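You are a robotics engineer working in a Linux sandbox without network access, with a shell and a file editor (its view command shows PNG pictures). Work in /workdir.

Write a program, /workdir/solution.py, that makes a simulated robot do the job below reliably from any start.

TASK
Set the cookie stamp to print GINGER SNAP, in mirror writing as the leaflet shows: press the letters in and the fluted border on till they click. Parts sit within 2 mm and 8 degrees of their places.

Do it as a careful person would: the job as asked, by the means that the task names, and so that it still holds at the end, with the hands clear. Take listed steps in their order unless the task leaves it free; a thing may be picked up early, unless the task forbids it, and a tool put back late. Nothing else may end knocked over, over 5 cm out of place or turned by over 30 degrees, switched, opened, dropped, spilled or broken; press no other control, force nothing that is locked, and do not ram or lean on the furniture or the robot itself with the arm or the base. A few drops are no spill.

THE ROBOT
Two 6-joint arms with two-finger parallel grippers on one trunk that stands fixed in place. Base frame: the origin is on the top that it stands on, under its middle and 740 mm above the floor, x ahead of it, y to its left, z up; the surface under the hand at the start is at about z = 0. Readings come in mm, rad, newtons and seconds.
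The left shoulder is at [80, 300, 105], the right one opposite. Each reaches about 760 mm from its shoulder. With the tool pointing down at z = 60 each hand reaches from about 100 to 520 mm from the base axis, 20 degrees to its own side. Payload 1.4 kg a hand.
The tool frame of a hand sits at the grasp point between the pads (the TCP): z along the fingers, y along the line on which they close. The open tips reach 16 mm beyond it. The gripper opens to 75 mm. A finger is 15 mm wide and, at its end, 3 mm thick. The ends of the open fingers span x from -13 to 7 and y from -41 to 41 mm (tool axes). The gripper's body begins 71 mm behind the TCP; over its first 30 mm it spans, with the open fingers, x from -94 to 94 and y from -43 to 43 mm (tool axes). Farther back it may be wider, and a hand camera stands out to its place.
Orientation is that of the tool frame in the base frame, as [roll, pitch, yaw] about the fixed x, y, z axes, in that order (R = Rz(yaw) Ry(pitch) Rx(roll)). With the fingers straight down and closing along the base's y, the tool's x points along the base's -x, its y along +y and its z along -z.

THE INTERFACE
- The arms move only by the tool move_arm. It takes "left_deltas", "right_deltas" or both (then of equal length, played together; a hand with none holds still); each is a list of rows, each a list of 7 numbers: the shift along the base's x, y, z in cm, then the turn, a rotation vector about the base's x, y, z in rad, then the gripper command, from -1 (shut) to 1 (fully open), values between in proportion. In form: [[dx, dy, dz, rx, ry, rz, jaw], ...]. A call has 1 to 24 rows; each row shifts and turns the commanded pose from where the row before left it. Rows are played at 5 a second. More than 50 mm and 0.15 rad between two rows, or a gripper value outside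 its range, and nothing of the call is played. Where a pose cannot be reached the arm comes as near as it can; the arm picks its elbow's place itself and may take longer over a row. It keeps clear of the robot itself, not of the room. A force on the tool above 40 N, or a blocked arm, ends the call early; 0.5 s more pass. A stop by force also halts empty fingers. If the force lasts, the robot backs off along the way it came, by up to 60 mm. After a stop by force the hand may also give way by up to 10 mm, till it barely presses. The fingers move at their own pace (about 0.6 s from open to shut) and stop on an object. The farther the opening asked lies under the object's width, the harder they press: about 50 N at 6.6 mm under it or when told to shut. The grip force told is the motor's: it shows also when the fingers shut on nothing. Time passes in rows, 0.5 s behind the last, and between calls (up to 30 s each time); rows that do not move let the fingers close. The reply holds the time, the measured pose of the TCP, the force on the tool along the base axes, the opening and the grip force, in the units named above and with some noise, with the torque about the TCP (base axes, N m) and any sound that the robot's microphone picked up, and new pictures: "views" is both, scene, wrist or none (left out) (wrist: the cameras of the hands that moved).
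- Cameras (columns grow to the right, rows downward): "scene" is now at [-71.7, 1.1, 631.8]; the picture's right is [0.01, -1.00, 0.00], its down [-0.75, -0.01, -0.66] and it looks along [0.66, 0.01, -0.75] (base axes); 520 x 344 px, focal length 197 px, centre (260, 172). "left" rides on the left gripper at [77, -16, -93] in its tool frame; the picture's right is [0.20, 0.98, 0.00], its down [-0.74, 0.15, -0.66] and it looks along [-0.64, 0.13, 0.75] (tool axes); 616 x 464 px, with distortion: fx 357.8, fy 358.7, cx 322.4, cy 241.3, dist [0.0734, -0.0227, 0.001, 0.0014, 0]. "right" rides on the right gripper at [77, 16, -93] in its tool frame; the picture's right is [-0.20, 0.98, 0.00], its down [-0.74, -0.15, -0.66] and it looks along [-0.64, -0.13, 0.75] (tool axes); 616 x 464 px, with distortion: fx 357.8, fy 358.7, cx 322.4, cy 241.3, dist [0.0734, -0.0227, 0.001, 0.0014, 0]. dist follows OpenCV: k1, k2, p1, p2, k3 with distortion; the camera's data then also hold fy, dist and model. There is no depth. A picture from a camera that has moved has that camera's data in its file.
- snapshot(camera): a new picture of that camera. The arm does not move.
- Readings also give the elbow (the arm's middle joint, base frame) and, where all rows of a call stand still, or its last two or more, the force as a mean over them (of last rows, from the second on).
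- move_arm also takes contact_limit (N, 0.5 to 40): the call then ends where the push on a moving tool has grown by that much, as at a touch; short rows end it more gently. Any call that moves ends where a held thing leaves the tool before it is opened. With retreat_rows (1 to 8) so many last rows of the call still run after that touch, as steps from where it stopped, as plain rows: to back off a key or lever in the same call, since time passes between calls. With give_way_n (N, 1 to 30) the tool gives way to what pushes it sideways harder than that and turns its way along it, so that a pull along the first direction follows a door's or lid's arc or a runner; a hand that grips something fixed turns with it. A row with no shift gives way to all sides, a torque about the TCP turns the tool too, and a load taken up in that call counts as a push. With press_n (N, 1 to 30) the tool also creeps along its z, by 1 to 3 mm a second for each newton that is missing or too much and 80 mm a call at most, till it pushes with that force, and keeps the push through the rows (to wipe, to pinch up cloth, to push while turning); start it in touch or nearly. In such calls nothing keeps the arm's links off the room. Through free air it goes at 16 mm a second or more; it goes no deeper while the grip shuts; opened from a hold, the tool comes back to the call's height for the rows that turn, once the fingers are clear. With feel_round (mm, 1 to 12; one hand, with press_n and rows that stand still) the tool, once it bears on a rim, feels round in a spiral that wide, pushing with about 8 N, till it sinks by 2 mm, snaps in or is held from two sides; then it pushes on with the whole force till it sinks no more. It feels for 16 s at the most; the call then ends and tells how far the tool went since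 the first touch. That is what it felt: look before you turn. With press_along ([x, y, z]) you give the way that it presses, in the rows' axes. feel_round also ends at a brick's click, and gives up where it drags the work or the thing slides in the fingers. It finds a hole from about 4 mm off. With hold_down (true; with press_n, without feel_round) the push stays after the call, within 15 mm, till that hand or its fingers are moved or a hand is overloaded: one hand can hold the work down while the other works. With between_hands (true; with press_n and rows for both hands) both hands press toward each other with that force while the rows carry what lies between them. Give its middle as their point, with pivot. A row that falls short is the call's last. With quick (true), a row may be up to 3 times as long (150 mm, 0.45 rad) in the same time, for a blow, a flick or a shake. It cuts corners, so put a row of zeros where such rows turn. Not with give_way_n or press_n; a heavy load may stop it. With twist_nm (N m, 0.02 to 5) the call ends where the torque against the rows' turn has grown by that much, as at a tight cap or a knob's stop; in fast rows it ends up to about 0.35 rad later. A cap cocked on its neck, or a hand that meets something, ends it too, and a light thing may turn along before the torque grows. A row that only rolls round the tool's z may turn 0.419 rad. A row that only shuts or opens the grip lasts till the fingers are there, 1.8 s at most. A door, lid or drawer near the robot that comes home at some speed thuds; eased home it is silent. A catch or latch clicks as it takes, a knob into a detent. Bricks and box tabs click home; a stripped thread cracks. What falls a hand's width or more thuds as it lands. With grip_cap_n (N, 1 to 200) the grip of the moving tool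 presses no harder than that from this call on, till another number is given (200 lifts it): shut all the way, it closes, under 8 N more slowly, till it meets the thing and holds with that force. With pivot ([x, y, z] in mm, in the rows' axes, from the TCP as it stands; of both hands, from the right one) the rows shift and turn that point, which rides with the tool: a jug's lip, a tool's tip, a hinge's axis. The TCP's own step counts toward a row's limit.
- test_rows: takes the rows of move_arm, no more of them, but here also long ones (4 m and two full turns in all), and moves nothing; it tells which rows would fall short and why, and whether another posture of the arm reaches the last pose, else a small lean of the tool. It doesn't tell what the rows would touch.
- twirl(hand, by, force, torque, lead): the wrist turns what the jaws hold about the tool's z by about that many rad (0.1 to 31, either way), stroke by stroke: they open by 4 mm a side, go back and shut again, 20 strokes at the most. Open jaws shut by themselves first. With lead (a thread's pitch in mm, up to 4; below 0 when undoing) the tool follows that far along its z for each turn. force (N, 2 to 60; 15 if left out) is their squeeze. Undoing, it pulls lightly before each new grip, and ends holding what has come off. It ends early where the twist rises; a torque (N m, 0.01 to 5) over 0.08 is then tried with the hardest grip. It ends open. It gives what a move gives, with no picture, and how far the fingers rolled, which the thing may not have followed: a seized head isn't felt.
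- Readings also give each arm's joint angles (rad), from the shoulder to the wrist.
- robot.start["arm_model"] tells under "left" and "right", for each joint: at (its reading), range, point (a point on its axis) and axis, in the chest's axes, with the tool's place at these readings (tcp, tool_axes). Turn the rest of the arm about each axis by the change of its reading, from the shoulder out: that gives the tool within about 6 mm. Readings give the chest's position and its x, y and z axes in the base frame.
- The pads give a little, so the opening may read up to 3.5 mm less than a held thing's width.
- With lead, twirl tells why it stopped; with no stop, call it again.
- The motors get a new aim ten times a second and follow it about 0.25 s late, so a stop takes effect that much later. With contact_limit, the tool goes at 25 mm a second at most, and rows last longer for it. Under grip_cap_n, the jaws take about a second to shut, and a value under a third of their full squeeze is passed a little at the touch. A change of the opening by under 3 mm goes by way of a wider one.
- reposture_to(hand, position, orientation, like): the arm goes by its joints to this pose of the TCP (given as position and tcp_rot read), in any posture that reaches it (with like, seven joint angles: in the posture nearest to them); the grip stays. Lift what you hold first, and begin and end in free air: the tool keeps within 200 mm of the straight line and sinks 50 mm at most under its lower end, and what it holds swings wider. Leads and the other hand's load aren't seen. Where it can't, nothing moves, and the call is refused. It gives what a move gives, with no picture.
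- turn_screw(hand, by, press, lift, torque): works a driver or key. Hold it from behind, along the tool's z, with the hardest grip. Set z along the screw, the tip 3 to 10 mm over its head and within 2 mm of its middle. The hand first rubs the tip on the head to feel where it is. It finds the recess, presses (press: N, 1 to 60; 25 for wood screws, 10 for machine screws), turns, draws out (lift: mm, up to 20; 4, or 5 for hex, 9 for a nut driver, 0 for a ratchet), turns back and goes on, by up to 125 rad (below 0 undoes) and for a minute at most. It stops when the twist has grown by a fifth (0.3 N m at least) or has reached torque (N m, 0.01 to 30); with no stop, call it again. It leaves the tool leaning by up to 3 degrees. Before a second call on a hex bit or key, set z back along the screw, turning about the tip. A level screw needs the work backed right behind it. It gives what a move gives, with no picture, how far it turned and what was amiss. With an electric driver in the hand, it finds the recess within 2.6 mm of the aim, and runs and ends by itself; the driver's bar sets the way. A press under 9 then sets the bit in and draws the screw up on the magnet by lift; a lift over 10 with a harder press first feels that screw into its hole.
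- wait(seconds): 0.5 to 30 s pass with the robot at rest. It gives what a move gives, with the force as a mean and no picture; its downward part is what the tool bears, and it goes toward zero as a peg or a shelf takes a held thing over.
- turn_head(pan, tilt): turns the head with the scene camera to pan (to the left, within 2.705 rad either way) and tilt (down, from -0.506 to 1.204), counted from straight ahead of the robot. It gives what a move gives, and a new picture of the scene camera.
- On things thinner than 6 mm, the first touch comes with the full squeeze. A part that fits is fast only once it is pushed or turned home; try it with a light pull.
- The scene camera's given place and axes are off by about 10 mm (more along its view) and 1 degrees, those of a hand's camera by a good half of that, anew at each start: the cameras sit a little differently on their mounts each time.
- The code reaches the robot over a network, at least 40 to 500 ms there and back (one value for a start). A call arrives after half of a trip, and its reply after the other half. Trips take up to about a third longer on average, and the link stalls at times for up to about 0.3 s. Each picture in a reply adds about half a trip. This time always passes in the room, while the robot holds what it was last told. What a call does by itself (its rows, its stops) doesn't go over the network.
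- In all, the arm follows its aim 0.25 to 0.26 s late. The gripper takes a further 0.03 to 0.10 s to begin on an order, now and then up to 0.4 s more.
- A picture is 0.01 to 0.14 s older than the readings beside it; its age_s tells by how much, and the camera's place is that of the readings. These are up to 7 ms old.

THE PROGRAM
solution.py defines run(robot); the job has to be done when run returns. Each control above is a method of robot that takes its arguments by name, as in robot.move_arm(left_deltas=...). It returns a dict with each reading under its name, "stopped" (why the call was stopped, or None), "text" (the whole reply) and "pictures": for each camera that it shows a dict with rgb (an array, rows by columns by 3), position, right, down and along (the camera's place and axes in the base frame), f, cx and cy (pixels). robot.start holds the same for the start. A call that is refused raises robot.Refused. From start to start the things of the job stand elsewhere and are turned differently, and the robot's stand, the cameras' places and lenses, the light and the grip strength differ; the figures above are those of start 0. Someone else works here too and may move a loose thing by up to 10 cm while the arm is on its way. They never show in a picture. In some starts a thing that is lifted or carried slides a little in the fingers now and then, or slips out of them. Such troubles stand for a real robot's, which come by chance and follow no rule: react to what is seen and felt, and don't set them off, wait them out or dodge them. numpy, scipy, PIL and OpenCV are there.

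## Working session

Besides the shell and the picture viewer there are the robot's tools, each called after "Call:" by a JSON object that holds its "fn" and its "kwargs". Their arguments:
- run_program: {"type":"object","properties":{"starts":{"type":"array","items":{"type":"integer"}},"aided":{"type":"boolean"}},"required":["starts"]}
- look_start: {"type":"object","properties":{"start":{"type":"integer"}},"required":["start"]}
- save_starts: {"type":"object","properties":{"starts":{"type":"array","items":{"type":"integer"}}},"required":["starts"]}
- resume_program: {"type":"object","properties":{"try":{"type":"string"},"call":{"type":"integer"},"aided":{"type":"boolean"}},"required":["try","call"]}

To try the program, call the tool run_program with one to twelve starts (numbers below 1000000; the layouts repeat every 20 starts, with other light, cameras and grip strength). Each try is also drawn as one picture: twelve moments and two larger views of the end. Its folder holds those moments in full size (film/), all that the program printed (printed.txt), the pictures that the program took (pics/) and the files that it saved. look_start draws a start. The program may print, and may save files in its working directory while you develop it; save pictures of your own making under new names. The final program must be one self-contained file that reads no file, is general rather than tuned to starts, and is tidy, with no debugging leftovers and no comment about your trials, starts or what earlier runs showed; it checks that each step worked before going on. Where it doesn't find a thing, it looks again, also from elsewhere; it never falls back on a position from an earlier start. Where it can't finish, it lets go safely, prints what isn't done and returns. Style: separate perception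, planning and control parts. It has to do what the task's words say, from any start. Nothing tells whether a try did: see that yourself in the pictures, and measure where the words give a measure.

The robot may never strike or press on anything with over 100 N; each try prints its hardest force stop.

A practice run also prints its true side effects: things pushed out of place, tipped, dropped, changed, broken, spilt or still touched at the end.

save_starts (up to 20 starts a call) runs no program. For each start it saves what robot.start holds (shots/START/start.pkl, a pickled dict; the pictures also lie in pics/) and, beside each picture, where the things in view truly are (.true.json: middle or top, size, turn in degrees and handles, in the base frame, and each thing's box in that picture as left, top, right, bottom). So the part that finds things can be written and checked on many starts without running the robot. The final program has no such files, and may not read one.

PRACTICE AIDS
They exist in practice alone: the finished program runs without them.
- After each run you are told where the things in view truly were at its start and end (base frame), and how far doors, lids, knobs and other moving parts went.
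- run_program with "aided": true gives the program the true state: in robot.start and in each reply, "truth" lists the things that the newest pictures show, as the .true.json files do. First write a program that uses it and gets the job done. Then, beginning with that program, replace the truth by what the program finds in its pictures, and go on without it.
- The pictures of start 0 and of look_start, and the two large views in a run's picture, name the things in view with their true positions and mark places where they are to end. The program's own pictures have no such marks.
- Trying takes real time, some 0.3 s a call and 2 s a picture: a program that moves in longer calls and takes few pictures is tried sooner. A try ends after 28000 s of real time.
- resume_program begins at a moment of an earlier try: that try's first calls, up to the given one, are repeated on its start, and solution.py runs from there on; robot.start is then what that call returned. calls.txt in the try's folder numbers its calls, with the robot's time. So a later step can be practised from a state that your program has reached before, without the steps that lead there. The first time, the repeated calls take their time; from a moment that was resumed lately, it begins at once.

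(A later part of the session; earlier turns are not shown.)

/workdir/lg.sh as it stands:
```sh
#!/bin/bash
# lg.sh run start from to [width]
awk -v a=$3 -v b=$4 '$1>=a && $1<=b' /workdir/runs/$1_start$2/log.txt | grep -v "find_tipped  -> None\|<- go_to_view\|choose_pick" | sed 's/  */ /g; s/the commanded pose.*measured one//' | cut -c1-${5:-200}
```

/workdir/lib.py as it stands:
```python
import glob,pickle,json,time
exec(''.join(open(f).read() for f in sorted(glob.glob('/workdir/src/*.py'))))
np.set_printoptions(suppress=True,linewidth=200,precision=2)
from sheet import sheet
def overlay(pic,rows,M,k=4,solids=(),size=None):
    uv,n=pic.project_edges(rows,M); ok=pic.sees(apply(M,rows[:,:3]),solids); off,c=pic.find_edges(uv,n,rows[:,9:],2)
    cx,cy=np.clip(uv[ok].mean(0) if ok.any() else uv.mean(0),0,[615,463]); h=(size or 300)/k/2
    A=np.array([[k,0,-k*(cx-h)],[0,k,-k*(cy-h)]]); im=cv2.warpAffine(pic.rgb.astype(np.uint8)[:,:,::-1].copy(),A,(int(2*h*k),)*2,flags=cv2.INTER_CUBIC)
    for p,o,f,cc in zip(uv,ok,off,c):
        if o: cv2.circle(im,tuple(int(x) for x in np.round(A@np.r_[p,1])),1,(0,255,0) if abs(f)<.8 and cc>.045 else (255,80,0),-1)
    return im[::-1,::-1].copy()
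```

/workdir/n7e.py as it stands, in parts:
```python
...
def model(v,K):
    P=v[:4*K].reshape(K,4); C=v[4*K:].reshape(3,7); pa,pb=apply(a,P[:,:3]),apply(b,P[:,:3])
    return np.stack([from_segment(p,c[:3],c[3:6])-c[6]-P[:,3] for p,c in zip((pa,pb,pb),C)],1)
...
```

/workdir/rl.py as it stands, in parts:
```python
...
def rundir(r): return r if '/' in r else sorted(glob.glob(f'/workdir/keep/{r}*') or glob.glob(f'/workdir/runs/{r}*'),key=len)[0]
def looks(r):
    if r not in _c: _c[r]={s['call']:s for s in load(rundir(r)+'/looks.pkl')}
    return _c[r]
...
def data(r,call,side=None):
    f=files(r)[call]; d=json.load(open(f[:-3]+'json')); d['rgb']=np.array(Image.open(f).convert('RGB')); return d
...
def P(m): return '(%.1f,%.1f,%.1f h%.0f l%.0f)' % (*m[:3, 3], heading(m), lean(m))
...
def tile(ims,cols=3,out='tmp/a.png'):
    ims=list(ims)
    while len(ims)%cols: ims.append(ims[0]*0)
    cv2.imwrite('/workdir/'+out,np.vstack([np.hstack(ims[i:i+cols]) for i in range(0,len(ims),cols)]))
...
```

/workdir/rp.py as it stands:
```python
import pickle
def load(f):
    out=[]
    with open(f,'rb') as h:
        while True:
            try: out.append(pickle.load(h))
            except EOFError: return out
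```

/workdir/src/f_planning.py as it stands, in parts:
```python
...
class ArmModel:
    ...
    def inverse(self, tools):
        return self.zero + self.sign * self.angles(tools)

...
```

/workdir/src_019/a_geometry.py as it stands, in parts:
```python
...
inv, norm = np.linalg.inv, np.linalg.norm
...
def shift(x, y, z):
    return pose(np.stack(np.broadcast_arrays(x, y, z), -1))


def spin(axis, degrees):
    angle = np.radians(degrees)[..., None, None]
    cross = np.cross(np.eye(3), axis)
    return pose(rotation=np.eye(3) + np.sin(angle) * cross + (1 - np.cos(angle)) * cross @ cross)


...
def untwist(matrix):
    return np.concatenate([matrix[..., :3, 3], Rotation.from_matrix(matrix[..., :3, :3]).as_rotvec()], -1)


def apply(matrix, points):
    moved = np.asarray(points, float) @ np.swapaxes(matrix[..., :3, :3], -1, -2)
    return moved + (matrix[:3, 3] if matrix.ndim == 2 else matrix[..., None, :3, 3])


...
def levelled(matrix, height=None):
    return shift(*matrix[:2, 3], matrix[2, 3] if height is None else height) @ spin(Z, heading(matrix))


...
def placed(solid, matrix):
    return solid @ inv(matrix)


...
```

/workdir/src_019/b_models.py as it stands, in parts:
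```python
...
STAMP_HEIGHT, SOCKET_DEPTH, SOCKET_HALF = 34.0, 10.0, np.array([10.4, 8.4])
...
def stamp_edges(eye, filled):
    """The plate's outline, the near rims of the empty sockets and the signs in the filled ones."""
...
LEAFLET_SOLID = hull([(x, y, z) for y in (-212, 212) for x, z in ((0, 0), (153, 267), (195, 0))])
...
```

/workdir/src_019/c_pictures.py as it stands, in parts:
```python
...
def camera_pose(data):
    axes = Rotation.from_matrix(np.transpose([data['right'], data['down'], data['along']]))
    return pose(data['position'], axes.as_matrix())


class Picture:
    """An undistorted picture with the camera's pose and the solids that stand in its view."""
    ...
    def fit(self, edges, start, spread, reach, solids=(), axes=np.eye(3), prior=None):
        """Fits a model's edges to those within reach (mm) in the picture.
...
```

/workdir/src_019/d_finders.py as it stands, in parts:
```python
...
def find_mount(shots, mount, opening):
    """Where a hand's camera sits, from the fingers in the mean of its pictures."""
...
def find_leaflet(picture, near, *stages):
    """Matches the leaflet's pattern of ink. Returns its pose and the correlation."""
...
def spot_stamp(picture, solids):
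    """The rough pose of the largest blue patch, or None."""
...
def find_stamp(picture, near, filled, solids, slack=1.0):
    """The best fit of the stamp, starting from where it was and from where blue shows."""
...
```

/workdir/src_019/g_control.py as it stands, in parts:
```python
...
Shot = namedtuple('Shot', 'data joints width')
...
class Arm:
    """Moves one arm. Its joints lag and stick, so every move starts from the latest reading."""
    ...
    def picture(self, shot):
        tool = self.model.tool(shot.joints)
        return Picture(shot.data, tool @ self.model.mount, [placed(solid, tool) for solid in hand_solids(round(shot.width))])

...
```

View /workdir/tmp/a.png

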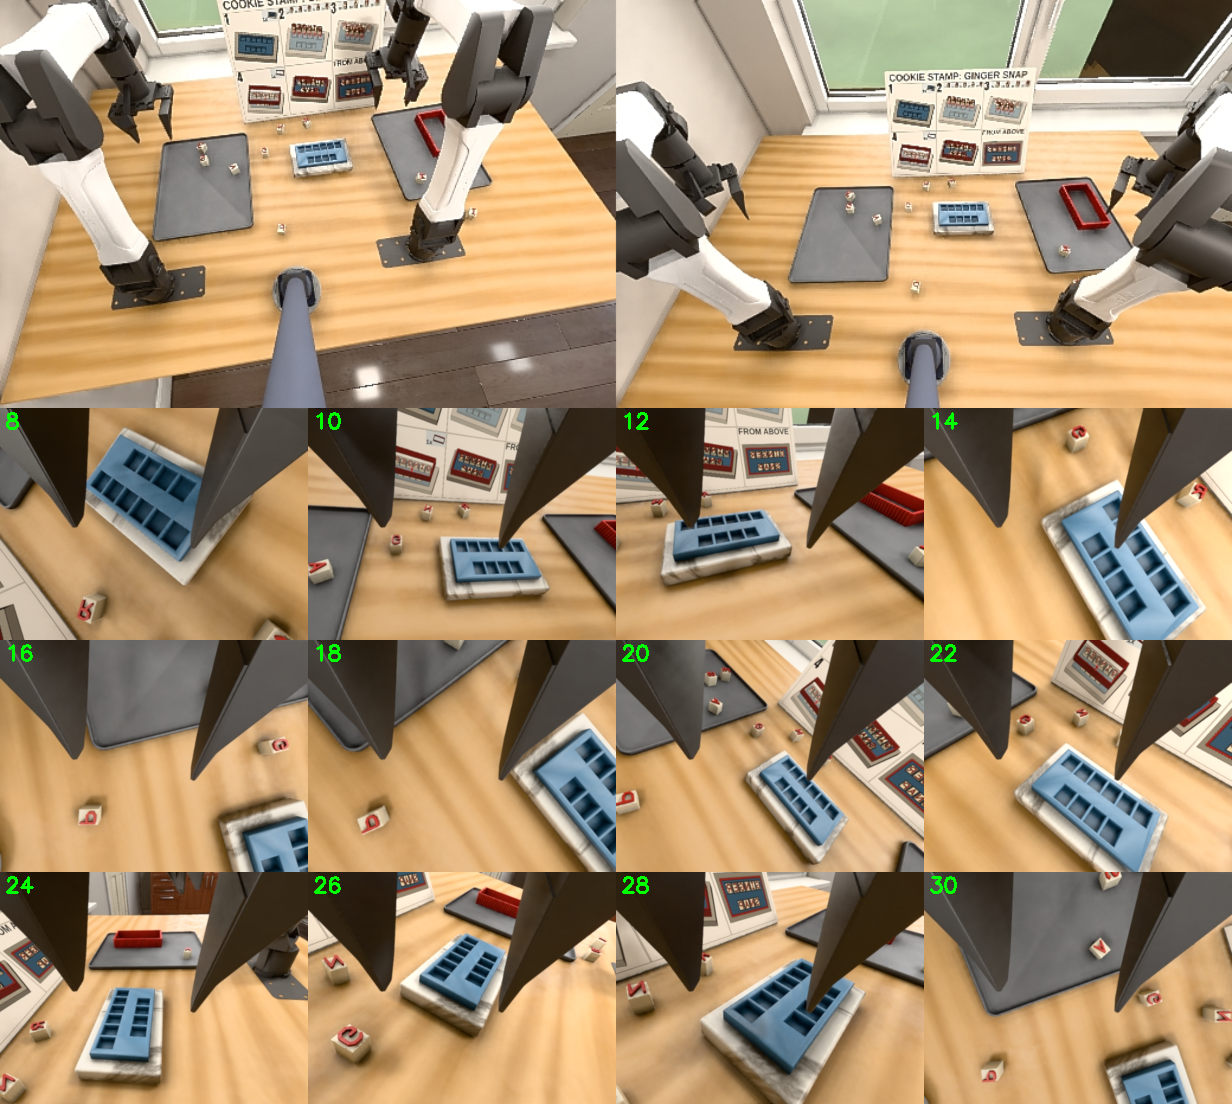

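```bash
cd /workdir; cat > cr.py <<'EOF'
"""replay of the calibration fits: python cr.py run side [show calls]"""
from rl import *
class Rob: pass
def start_of(r):
    R=load(rundir(r)+'/replies.pkl'); st=dict(R[0]); st['pictures']={}
    for n in ('left','right','scene'):
        f=rundir(r)+f'/pics/000_{n}.png'; d=json.load(open(f[:-3]+'json')); d['rgb']=np.array(Image.open(f).convert('RGB')); st['pictures'][n]=d
    return st,R
def scene(r):
    f=sorted(glob.glob(rundir(r)+'/pics/*scene.png'))[-1]; d=json.load(open(f[:-3]+'json')); d['rgb']=np.array(Image.open(f).convert('RGB')); p=Picture(d)
    leaflet, match = find_leaflet(p, shift(560,0,0), (340, 20, 0), (30, 10, 15, 5), (8, 4, 4, 2)); stamp = spot_stamp(p, [placed(LEAFLET_SOLID, leaflet)])
    return leaflet, stamp @ spin(Z, 180 * (stamp[0, 0] < 0))
def shots(r,side):
    st,R=start_of(r); rob=Rob(); rob.start=st; arm=Arm(rob,side,None); m=arm.model
    m.mount=find_mount([st['pictures'][side]],m.given_mount,st[side+'_grip_width']); first=min(looks(r),default=1e9); out=[]
    last=max([x[2]['_call'] for x in R[1:] if x[0]=='snapshot' and x[2]['_call'] in (looks(r) or [x[2]['_call']])][:1] or [0])
    for n,k,x in R[1:]:
        if n=='snapshot' and k['camera']==side:
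            d=data(r,x['_call']); d['_call']=x['_call']; out.append(Shot(d,m.inverse(camera_pose(d)@inv(m.given_mount)),75))
    return arm,out
if __name__=='__main__':
    r,side=sys.argv[1:3]; leaflet,stamp=scene(r); print(P(leaflet),P(stamp)); arm,S=shots(r,side); print(untwist(inv(arm.model.given_mount)@arm.model.mount)); ims=[]
    for sh in S[:24]:
        p=arm.picture(sh); sol=[placed(LEAFLET_SOLID,leaflet)]; fit=find_stamp(p,stamp,(),sol,slack=5); sp=spot_stamp(p,sol)
        print(sh.data['_call'],'%.2f'%fit.share,fit.count,P(fit.pose),sp is not None and P(sp))
        if fit.share>=.85 and fit.count>=150: stamp=levelled(fit.pose,STAMP_HEIGHT)
        if str(sh.data['_call']) in sys.argv[3:]: ims.append(overlay(p,stamp_edges(apply(inv(fit.pose),p.eye),()),fit.pose,2,size=600))
    if ims: tile(ims,2)
EOF
python cr.py 019_start111 left 8 10 22 24
```

```text
(534.0,-109.7,0.0 h3 l0) (363.0,-104.7,34.0 h0 l0)
[-6.67 -4.63 13.16 -0.   -0.01 -0.01]
8 0.98 179 (332.7,-134.0,48.4 h0 l7) (330.3,-159.5,34.0 h0 l0)
10 0.61 142 (358.1,-148.7,44.6 h8 l15) (359.7,-152.0,34.0 h0 l0)
12 0.97 213 (333.6,-145.4,47.5 h0 l7) (347.7,-146.7,34.0 h9 l0)
14 0.49 106 (351.3,-128.6,26.0 h-180 l6) (348.9,-129.3,34.0 h6 l0)
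16 0.48 62 (373.2,-124.0,31.1 h-93 l8) (382.5,-117.0,34.0 h-93 l0)
18 0.40 80 (361.9,-144.2,20.5 h5 l6) (353.6,-134.3,34.0 h0 l0)
20 1.00 232 (336.7,-148.8,61.4 h0 l7) (357.7,-161.7,34.0 h3 l0)
22 0.99 242 (340.5,-142.1,52.8 h-0 l7) (353.3,-142.7,34.0 h3 l0)
24 0.51 127 (342.0,-169.2,57.2 h-179 l5) (352.7,-201.7,34.0 h0 l0)
26 0.45 112 (343.3,-123.4,48.0 h1 l8) (350.3,-148.0,34.0 h3 l0)
28 0.90 200 (341.7,-135.8,49.2 h-180 l7) (349.4,-136.5,34.0 h0 l0)
30 0.57 50 (342.8,-145.5,16.4 h-178 l6) (338.0,-100.0,34.0 h-87 l0)
32 0.35 74 (347.1,-124.9,57.1 h-163 l7) (376.9,-141.5,34.0 h9 l0)
34 0.77 40 (289.7,-82.9,82.8 h88 l7) (375.0,-129.5,34.0 h-96 l0)
36 0.44 84 (401.9,-160.9,34.8 h-180 l8) (407.8,-155.5,34.0 h3 l0)
38 0.49 76 (388.7,-114.8,30.3 h-88 l7) (379.5,-104.0,34.0 h-87 l0)
40 0.50 126 (344.5,-142.2,60.1 h2 l9) (355.3,-180.5,34.0 h3 l0)
42 0.62 128 (343.6,-133.8,48.2 h-1 l7) (340.0,-145.0,34.0 h-3 l0)
44 0.48 114 (341.7,-134.9,60.3 h178 l9) (340.3,-162.0,34.0 h-3 l0)
46 0.42 57 (375.4,-94.6,68.5 h-96 l11) (356.5,-132.5,34.0 h-96 l0)
48 0.42 106 (339.6,-129.8,54.8 h177 l6) (340.0,-155.0,34.0 h0 l0)
50 1.00 205 (339.2,-146.8,54.8 h0 l7) (344.7,-192.0,34.0 h3 l0)
52 0.88 149 (328.1,-135.0,56.7 h-0 l7) (333.3,-137.7,34.0 h0 l0)
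54 0.54 91 (333.3,-145.8,44.8 h0 l8) (337.8,-210.5,34.0 h6 l0)
```

View /workdir/tmp/a.png

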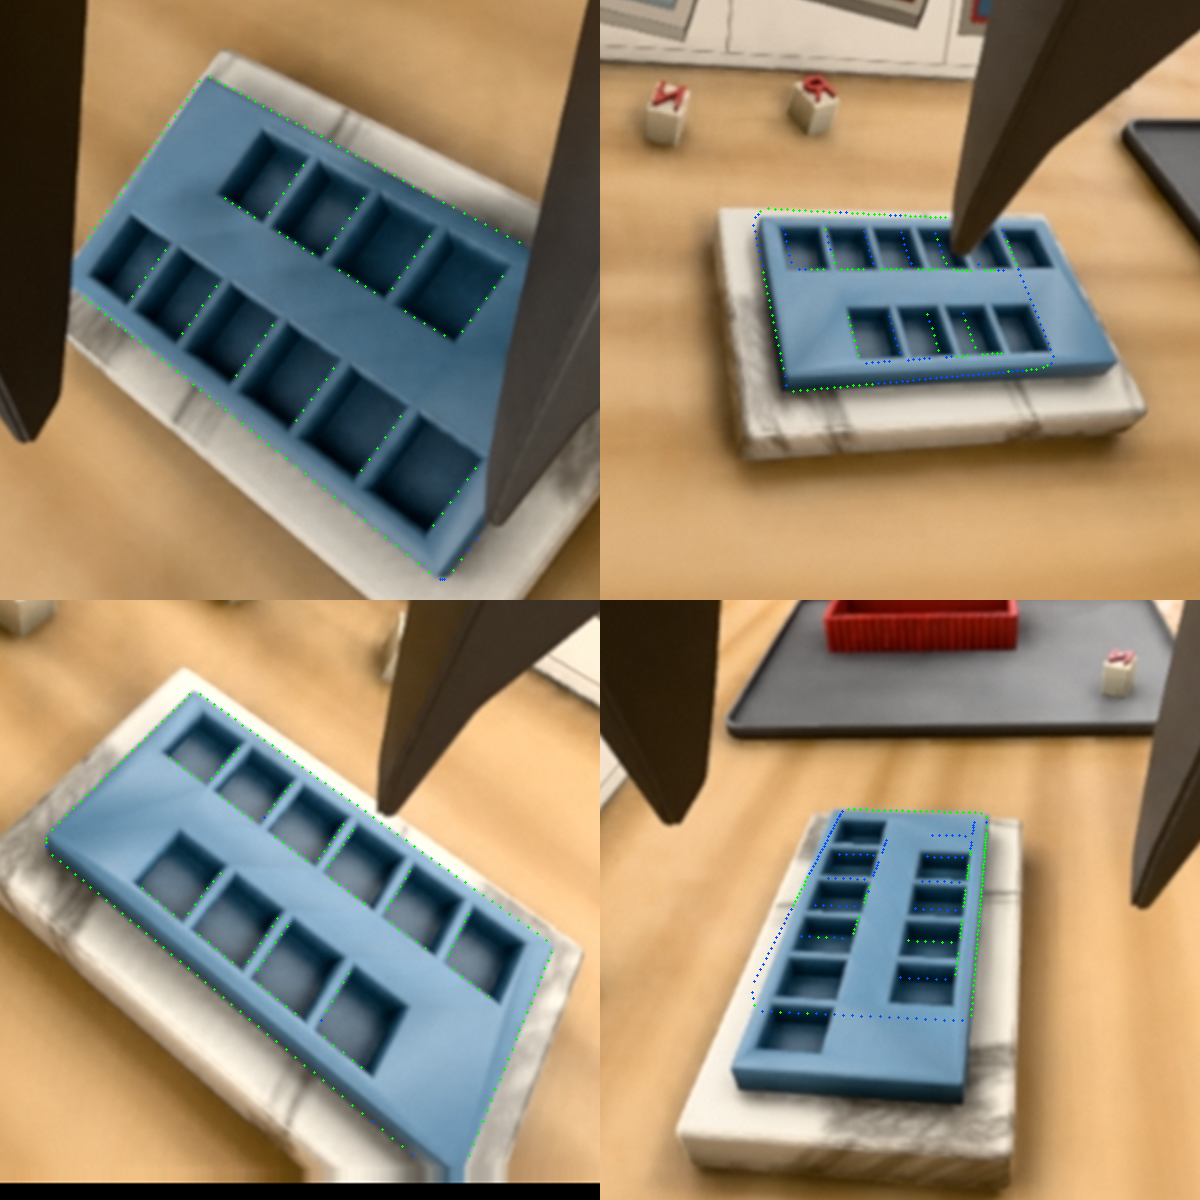

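```bash
cd /workdir; grep -h "calibrate  -> " keep/01[79]_*/log.txt | awk '{print $NF}' | tr -d ']' | sort -n | tr '\n' ' '; echo; grep -E "\*\*|hear|check_|offset| press |install [A-Zb]" keep/019_start101/log.txt | sed 's/  */ /g; s/it sank and bears again, or is held from two sides; the comm/sank/' | awk '$1<470' | grep -v "hear snap " | cut -c1-120 | head -70
```

```text
2.07 2.10 2.10 2.11 2.20 2.24 2.24 2.25 2.36 2.36 2.36 2.42 2.43 2.46 2.47 2.48 2.52 2.53 2.59 2.59 2.59 2.61 2.61 2.61 2.61 2.62 2.63 2.67 2.67 2.68 2.76 2.82 2.84 2.87 2.87 2.88 2.89 2.89 2.90 2.90 2.92 2.92 2.94 2.95 2.96 3.03 3.06 3.06 3.10 3.10 3.11 3.12 3.12 3.13 3.13 3.14 3.14 3.18 3.23 3.25 3.27 3.30 3.32 3.32 3.32 3.33 3.37 3.38 3.41 3.55 3.57 3.58 3.67 3.67 3.72 3.77 3.78 3.79 3.82 3.87 3.97 3.97 4.01 4.04 4.40 4.48 4.60 4.60 4.82 4.91 4.91 5.06 5.09 5.09 5.17 50.95 51.26 51.55 52.69 55.64 
 58 154 install G (19.0,-50.0,-10.0 h-90 l0) 0
 111 194 ** move_arm ['sank', 'snap'] ([362.7, -6.2, 57.1], [2.5, 1.7, 4.4], 18.9) 3
 114 198 <- install True
 114 198 check_socket -> 0.62
 114 198 install I (19.0,-30.0,-10.0 h-90 l0) 1
 134 230 ** move_arm ['sank', 'snap'] ([363.3, 12.0, 57.5], [2.2, 2.0, 5.2], 18.5) 3
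 137 233 <- install True
 137 233 check_socket -> 0.29
 137 233 install N (19.0,-10.0,-10.0 h-90 l0) 2
 160 274 ** move_arm ['sank', 'snap'] ([362.6, 33.0, 57.0], [4.1, 3.1, 3.4], 18.8) 3
 163 278 <- install True
 163 278 check_socket -> 0.64
 163 278 install G (19.0,10.0,-10.0 h-90 l0) 3
 184 326 ** move_arm ['sank'] ([366.5, 46.6, 56.1], [0.0, -0.1, 3.5], 18.8) 3
 185 326 offset -> [0.46 1.28]
 186 329 ** move_arm [] ([366.4, 46.8, 54.5], [0.1, -1.6, 10.8], 18.8) 10
 187 329 offset -> [0.40 0.83]
 190 334 <- install True
 190 334 check_socket -> 0.32
 190 334 check_socket -> 0.32
 190 334 press 3 12
 200 346 ** move_arm [] ([366.7, 43.7, 66.9], [0.3, -1.3, 16.7], 0.0) 12
 202 348 press 3 20
 213 361 ** move_arm [] ([367.0, 43.9, 65.9], [-0.8, 0.7, 22.7], 0.0) 20
 215 362 press 3 28
 226 375 ** move_arm [] ([366.1, 44.5, 65.4], [-0.6, -0.7, 25.2], 0.0) 28
 229 377 install E (19.0,30.0,-10.0 h-90 l0) 4
 248 410 ** move_arm ['sank', 'snap'] ([367.3, 70.0, 55.2], [0.6, -0.7, 2.5], 18.8) 3
 251 413 <- install True
 251 413 check_socket -> 0.27
 251 413 check_socket -> 0.27
 251 413 press 4 12
 262 427 ** move_arm [] ([366.0, 64.4, 66.0], [-1.2, -1.1, 21.2], 0.0) 12
 264 428 press 4 20
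 274 440 ** move_arm [] ([367.7, 64.0, 65.8], [-1.3, -0.1, 23.5], 0.0) 20
 277 442 press 4 28
 288 455 ** move_arm [] ([366.0, 65.5, 65.1], [-2.4, 0.1, 25.1], 0.0) 28
 291 457 install R (19.0,50.0,-10.0 h-90 l0) 5
 338 529 ** move_arm ['sank', 'snap'] ([366.7, 90.1, 55.8], [-0.8, -1.4, 0.6], 18.8) 3
 341 532 <- install True
 341 532 check_socket -> 0.13
 341 532 check_socket -> 0.13
 341 532 press 5 12
 352 545 ** move_arm [] ([365.2, 83.7, 66.9], [-0.5, 0.5, 15.4], 0.0) 12
 354 546 press 5 20
 365 559 ** move_arm [] ([365.6, 82.6, 66.6], [-0.2, -3.1, 19.0], 0.0) 20
 367 560 press 5 28
 378 574 ** move_arm [] ([365.0, 86.2, 65.6], [-2.4, 0.1, 25.0], 0.0) 28
 381 576 install S (-19.0,-30.0,-10.0 h-90 l0) 6
 401 606 ** move_arm ['sank', 'snap'] ([328.4, 6.7, 55.9], [1.0, -0.7, 2.3], 18.9) 3
 404 609 <- install True
 404 609 check_socket -> 0.11
 404 609 check_socket -> 0.11
 404 609 press 6 12
 416 631 ** move_arm [] ([324.6, 14.4, 67.3], [-0.2, 0.2, 20.5], 0.0) 12
 418 632 press 6 20
 428 644 ** move_arm [] ([324.0, 17.0, 68.1], [-0.2, 0.9, 16.2], 0.0) 20
 430 645 press 6 28
 440 656 ** move_arm [] ([324.4, 16.1, 67.0], [-0.8, 0.3, 20.4], 0.0) 28
 442 657 install N (-19.0,-10.0,-10.0 h-90 l0) 7
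 462 701 ** move_arm ['sank', 'snap'] ([327.0, 27.6, 57.6], [0.3, -0.8, 2.0], 18.6) 3
 465 704 <- install True
 465 704 check_socket -> 0.78
 465 704 check_socket -> 0.78
 465 704 press 7 12
```

```bash
cd /workdir; grep -E "choose_pick.* I\(|TROUBLE|install I" keep/019_start127/log.txt | sed 's/  */ /g' | cut -c1-150; echo; a=$(grep -m1 "install I" keep/019_start107/log.txt | awk '{print $1}'); ./lg.sh 019 107 $a $((a+110)) 170 | grep -v "line_up\|lower\|go_to_view" | head -60
```

```text
 112 287 install I (19.0,-30.0,-10.0 h-90 l0) 1
 136 328 choose_pick -> Pick inf None I(130.1,-332.1,3.7 h61 l1) False
 180 416 TROUBLE the grip missed
 183 422 TROUBLE it is not where it was
 334 639 TROUBLE it slipped out of the fingers
 527 946 install I (19.0,-30.0,-10.0 h-90 l0) 1
 537 946 choose_pick -> Pick inf None I(130.1,-332.1,3.7 h61 l1) False
 539 953 install I (19.0,-30.0,-10.0 h-90 l0) 1
 549 953 choose_pick -> Pick inf None I(130.1,-332.1,3.7 h61 l1) False
 553 964 install I (19.0,-30.0,-10.0 h-90 l0) 1
 563 964 choose_pick -> Pick inf None I(130.1,-332.1,3.7 h61 l1) False

 120 293 find_tipped -> Fit 0.00 36 (497.2,-21.9,28.7 h37 l141)
 120 293 SEE#120 st(342.9,39.5,34.8 h0 l0) N(472,52|1.5) E(204,99|1.5) | known GPNbNERAS 1.9s
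 120 293 <- install True
 120 293 in_seat 0
 120 293 check_socket -> 0.57
 120 293 <- in_seat True
 120 293 install I (19.0,-30.0,-10.0 h-90 l0) 1
 122 298 SEE#122 st(342.6,35.0,37.7 h1 l1) G(445,-125|1.5) N(472,54|1.5) | known GPNbNERAS 0.8s
 124 303 SEE#124 nostamp G(441,-125|1.5) bo(359,-255|0.0) | known GPNbNERAS 1.1s
 126 308 SEE#126 nostamp G(441,-126|1.5) bo(358,-256|0.0) | known GPNbNERAS 1.4s
 128 314 SEE#128 nostamp I(132,-335|1.0) | known GPNbNERASI 0.6s
 138 314 pick_up Pick 35.1 right I(131.8,-334.7,5.5 h61 l1) (124.8,-330.6,23.7 tilt40)
 138 314 hover_over 
 140 322 SEE#140 nostamp I(132,-332|1.5) | known GPNbNERASI 0.7s
 141 325 settle (124.6,-327.7,41.9 tilt40) err [1.6 2. 0.6] n 1 True
 145 330 ** move_arm ['right hand out of reach, approached as far as the arm can'] ([136.6, -334.0, 31.1], [2.7, -1.8, 15.2], 33.8) 
 145 330 settle (124.6,-327.7,21.9 tilt40) err [2.3 3.1 0.8] n 4 False
 146 330 SEE#146 nostamp I(131,-331|1.5) | known GPNbNERASI 0.7s
 150 336 SEE#150 nostamp | known GPNbNERAS | held I(141.0,-335.9,57.2 h60 l4) True grip[ -0.6 1.9 -32.7 -32. 32.3 85.9] 0.9s
 150 336 choose_put -> Put 20.8 (150.0,0.0,1.4 h90 l8) False
 150 336 put_down (150.0,0.0,1.4 h90 l8)
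 152 341 SEE#152 nostamp E(204,97|1.5) R(222,-185|1.5) | known GPNbNERAS | held I(150.5,3.0,55.1 h90 l9) True grip[ -0.5 1.8 -33.2 -32.5 32.8 85.4] 0.9s
 153 344 settle (135.8,0.4,36.3 tilt34) err [1.2 0.7 0.4] n 1 True
 154 345 settle (135.8,0.4,21.8 tilt34) err [0.6 0.6 0.3] n 1 True
 154 345 let_go 
 156 349 <- let_go I(149.4,-0.3,1.5 h90 l8)
 157 349 SEE#157 nostamp E(203,97|1.5) R(222,-184|1.5) I(149,0|1.5) | known GPNbNERASI 0.7s
 182 349 pick_up Pick 10.1 left I(149.4,0.2,3.0 h88 l0) (149.3,0.9,18.4 tilt5)
 183 362 hover_over 
 185 367 SEE#185 nostamp I(151,2|1.5) | known GPNbNERASI 1.1s
 188 372 settle (150.7,3.0,36.2 tilt6) err [0.4 1. 0.1] n 3 True
 189 374 settle (150.7,3.0,16.2 tilt6) err [0.3 0. 0.3] n 1 True
 190 374 SEE#190 nostamp I(150,2|1.5) | known GPNbNERASI 0.7s
 193 378 SEE#193 nostamp bo(365,-251|0.0) | known GPNbNERAS | held I(151.1,2.6,56.2 h88 l1) True grip[ -3.9 0.2 -30.1 10.5 0.9 178.8] 0.7s
 193 378 choose_put -> Put 4.0 False (19.0,-30.0,-10.0 h90 l0)
 193 378 insert (19.0,-30.0,-10.0 h90 l0) 1
 195 382 SEE#195 st(341.3,40.2,33.9 h-0 l0) N(470,53|1.5) bo(364,-255|0.0) | known GPNbNERAS | held I(363.0,4.8,71.5 h90 l1) True grip[ -3.8 0.3 -29.9 11.1 0.6 178.7] 1.3
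 198 386 SEE#198 st(342.1,40.2,34.7 h-0 l1) N(472,53|1.5) | known GPNbNERAS | held I(362.3,8.4,52.4 h90 l0) True grip[ -3.7 0.2 -29.8 11.5 0.4 178.8] 1.3s
 202 391 SEE#202 st(342.9,41.7,33.7 h0 l0) N(472,55|1.5) | known GPNbNERAS | held I(361.3,10.0,41.0 h90 l1) True grip[ -3.7 0.5 -29.7 11.4 -0.7 178.7] 1.4s
 204 410 ** move_arm ['it sank and bears again, or is held from two sides; the comm', 'snap'] ([360.6, 10.9, 54.6], [-0.4, -0.2, 2.8], 18.9) 3
 204 410 hear snap [358.5 10.8 39.7] -> None
 204 410 push 3 -> None
 204 410 let_go 
 206 413 <- let_go I(359.7,9.2,23.9 h91 l3)
 207 413 SEE#207 st(341.9,40.4,34.6 h-0 l1) N(471,53|1.5) bo(365,-262|0.0)!!16 | known GPNbNERAS 0.9s
 207 413 <- install True
 207 413 in_seat 1
 207 413 check_socket -> 0.08
 207 413 <- in_seat True
 207 413 install N (19.0,-10.0,-10.0 h-90 l0) 2
 207 413 pick_up Pick 2.0 left N(392.1,377.6,6.0 h139 l0) (391.7,378.0,21.4 tilt5)
 207 413 hover_over 
 209 418 SEE#209 nostamp N(392,377|1.5) A(403,426|1.5) S(329,351|1.5) | known GPNbNERAS 1.1s
 210 421 settle (391.7,377.4,43.3 tilt5) err [0.3 0.5 0.1] n 1 True
 211 423 settle (391.7,377.4,23.3 tilt5) err [1.1 0.2 0.3] n 1 True
 212 423 SEE#212 nostamp N(393,376|1.5) A(403,426|1.5) S(329,351|1.5) | known GPNbNERAS 0.9s
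 213 425 settle (392.2,376.5,21.5 tilt5) err [1.2 0.4 0.2] n 1 True
 214 425 SEE#214 nostamp N(392,377|1.5) A(403,427|1.5) S(329,352|1.5) | known GPNbNERAS 1.0s
 217 430 SEE#217 nostamp A(402,428|1.5) S(329,352|1.5) | known GPNbERAS | held N(389.6,376.5,55.4 h140 l1) True grip[ -1.1 0.1 -28.8 9.4 0.3 179.6] 0.8s
 217 430 choose_put -> Put -0.9 False (19.0,-10.0,-10.0 h90 l0)
```

```bash
cd /workdir; ls; wc -l src/*; cat build.sh
```

```text
__pycache__
ba0.py
bc.py
bh.py
bo0.py
bt.py
build.sh
bv.py
cal0.py
cr.py
dev_base.py
devwrap.py
devwrap_plain.py
e1.py
ed.py
em0.py
em1.py
exp_base.py
exp_reach.py
fing.py
fr.py
fr2.py
fr3.py
fr4.py
gl0.py
gl1.py
gl2.py
keep
kin.py
lay.py
lf0.py
lg.sh
lib.py
n7.py
n7b.py
n7c.py
n7d.py
n7e.py
n8.py
n9.py
old.py
pics
pp.sh
rep.py
rl.py
rp.py
runs
sheet.py
shots
solution.py
src
src_016
src_017
src_019
src_v1
st0.py
start0
t1.py
t2.py
t3.py
t4.py
t5.py
t6.py
t7.py
t8.py
t9.py
te.py
tmp
tp.py
tq.py
tr.py
tr2.py
tv.py
v0.py
v1.py
v2.py
v3.py
v4.py
v5.py
v6.py
vis0.py
zoom.py
   121 src/a_geometry.py
   216 src/b_models.py
   165 src/c_pictures.py
   307 src/d_finders.py
   300 src/e_world.py
   401 src/f_planning.py
   595 src/g_control.py
  2105 total
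#!/bin/bash
cd /workdir
if [ "$1" = final ]; then cat src/*.py > solution.py; else cat src/*.py devwrap.py > solution.py; fi
python -m py_compile solution.py && wc -l solution.py
```

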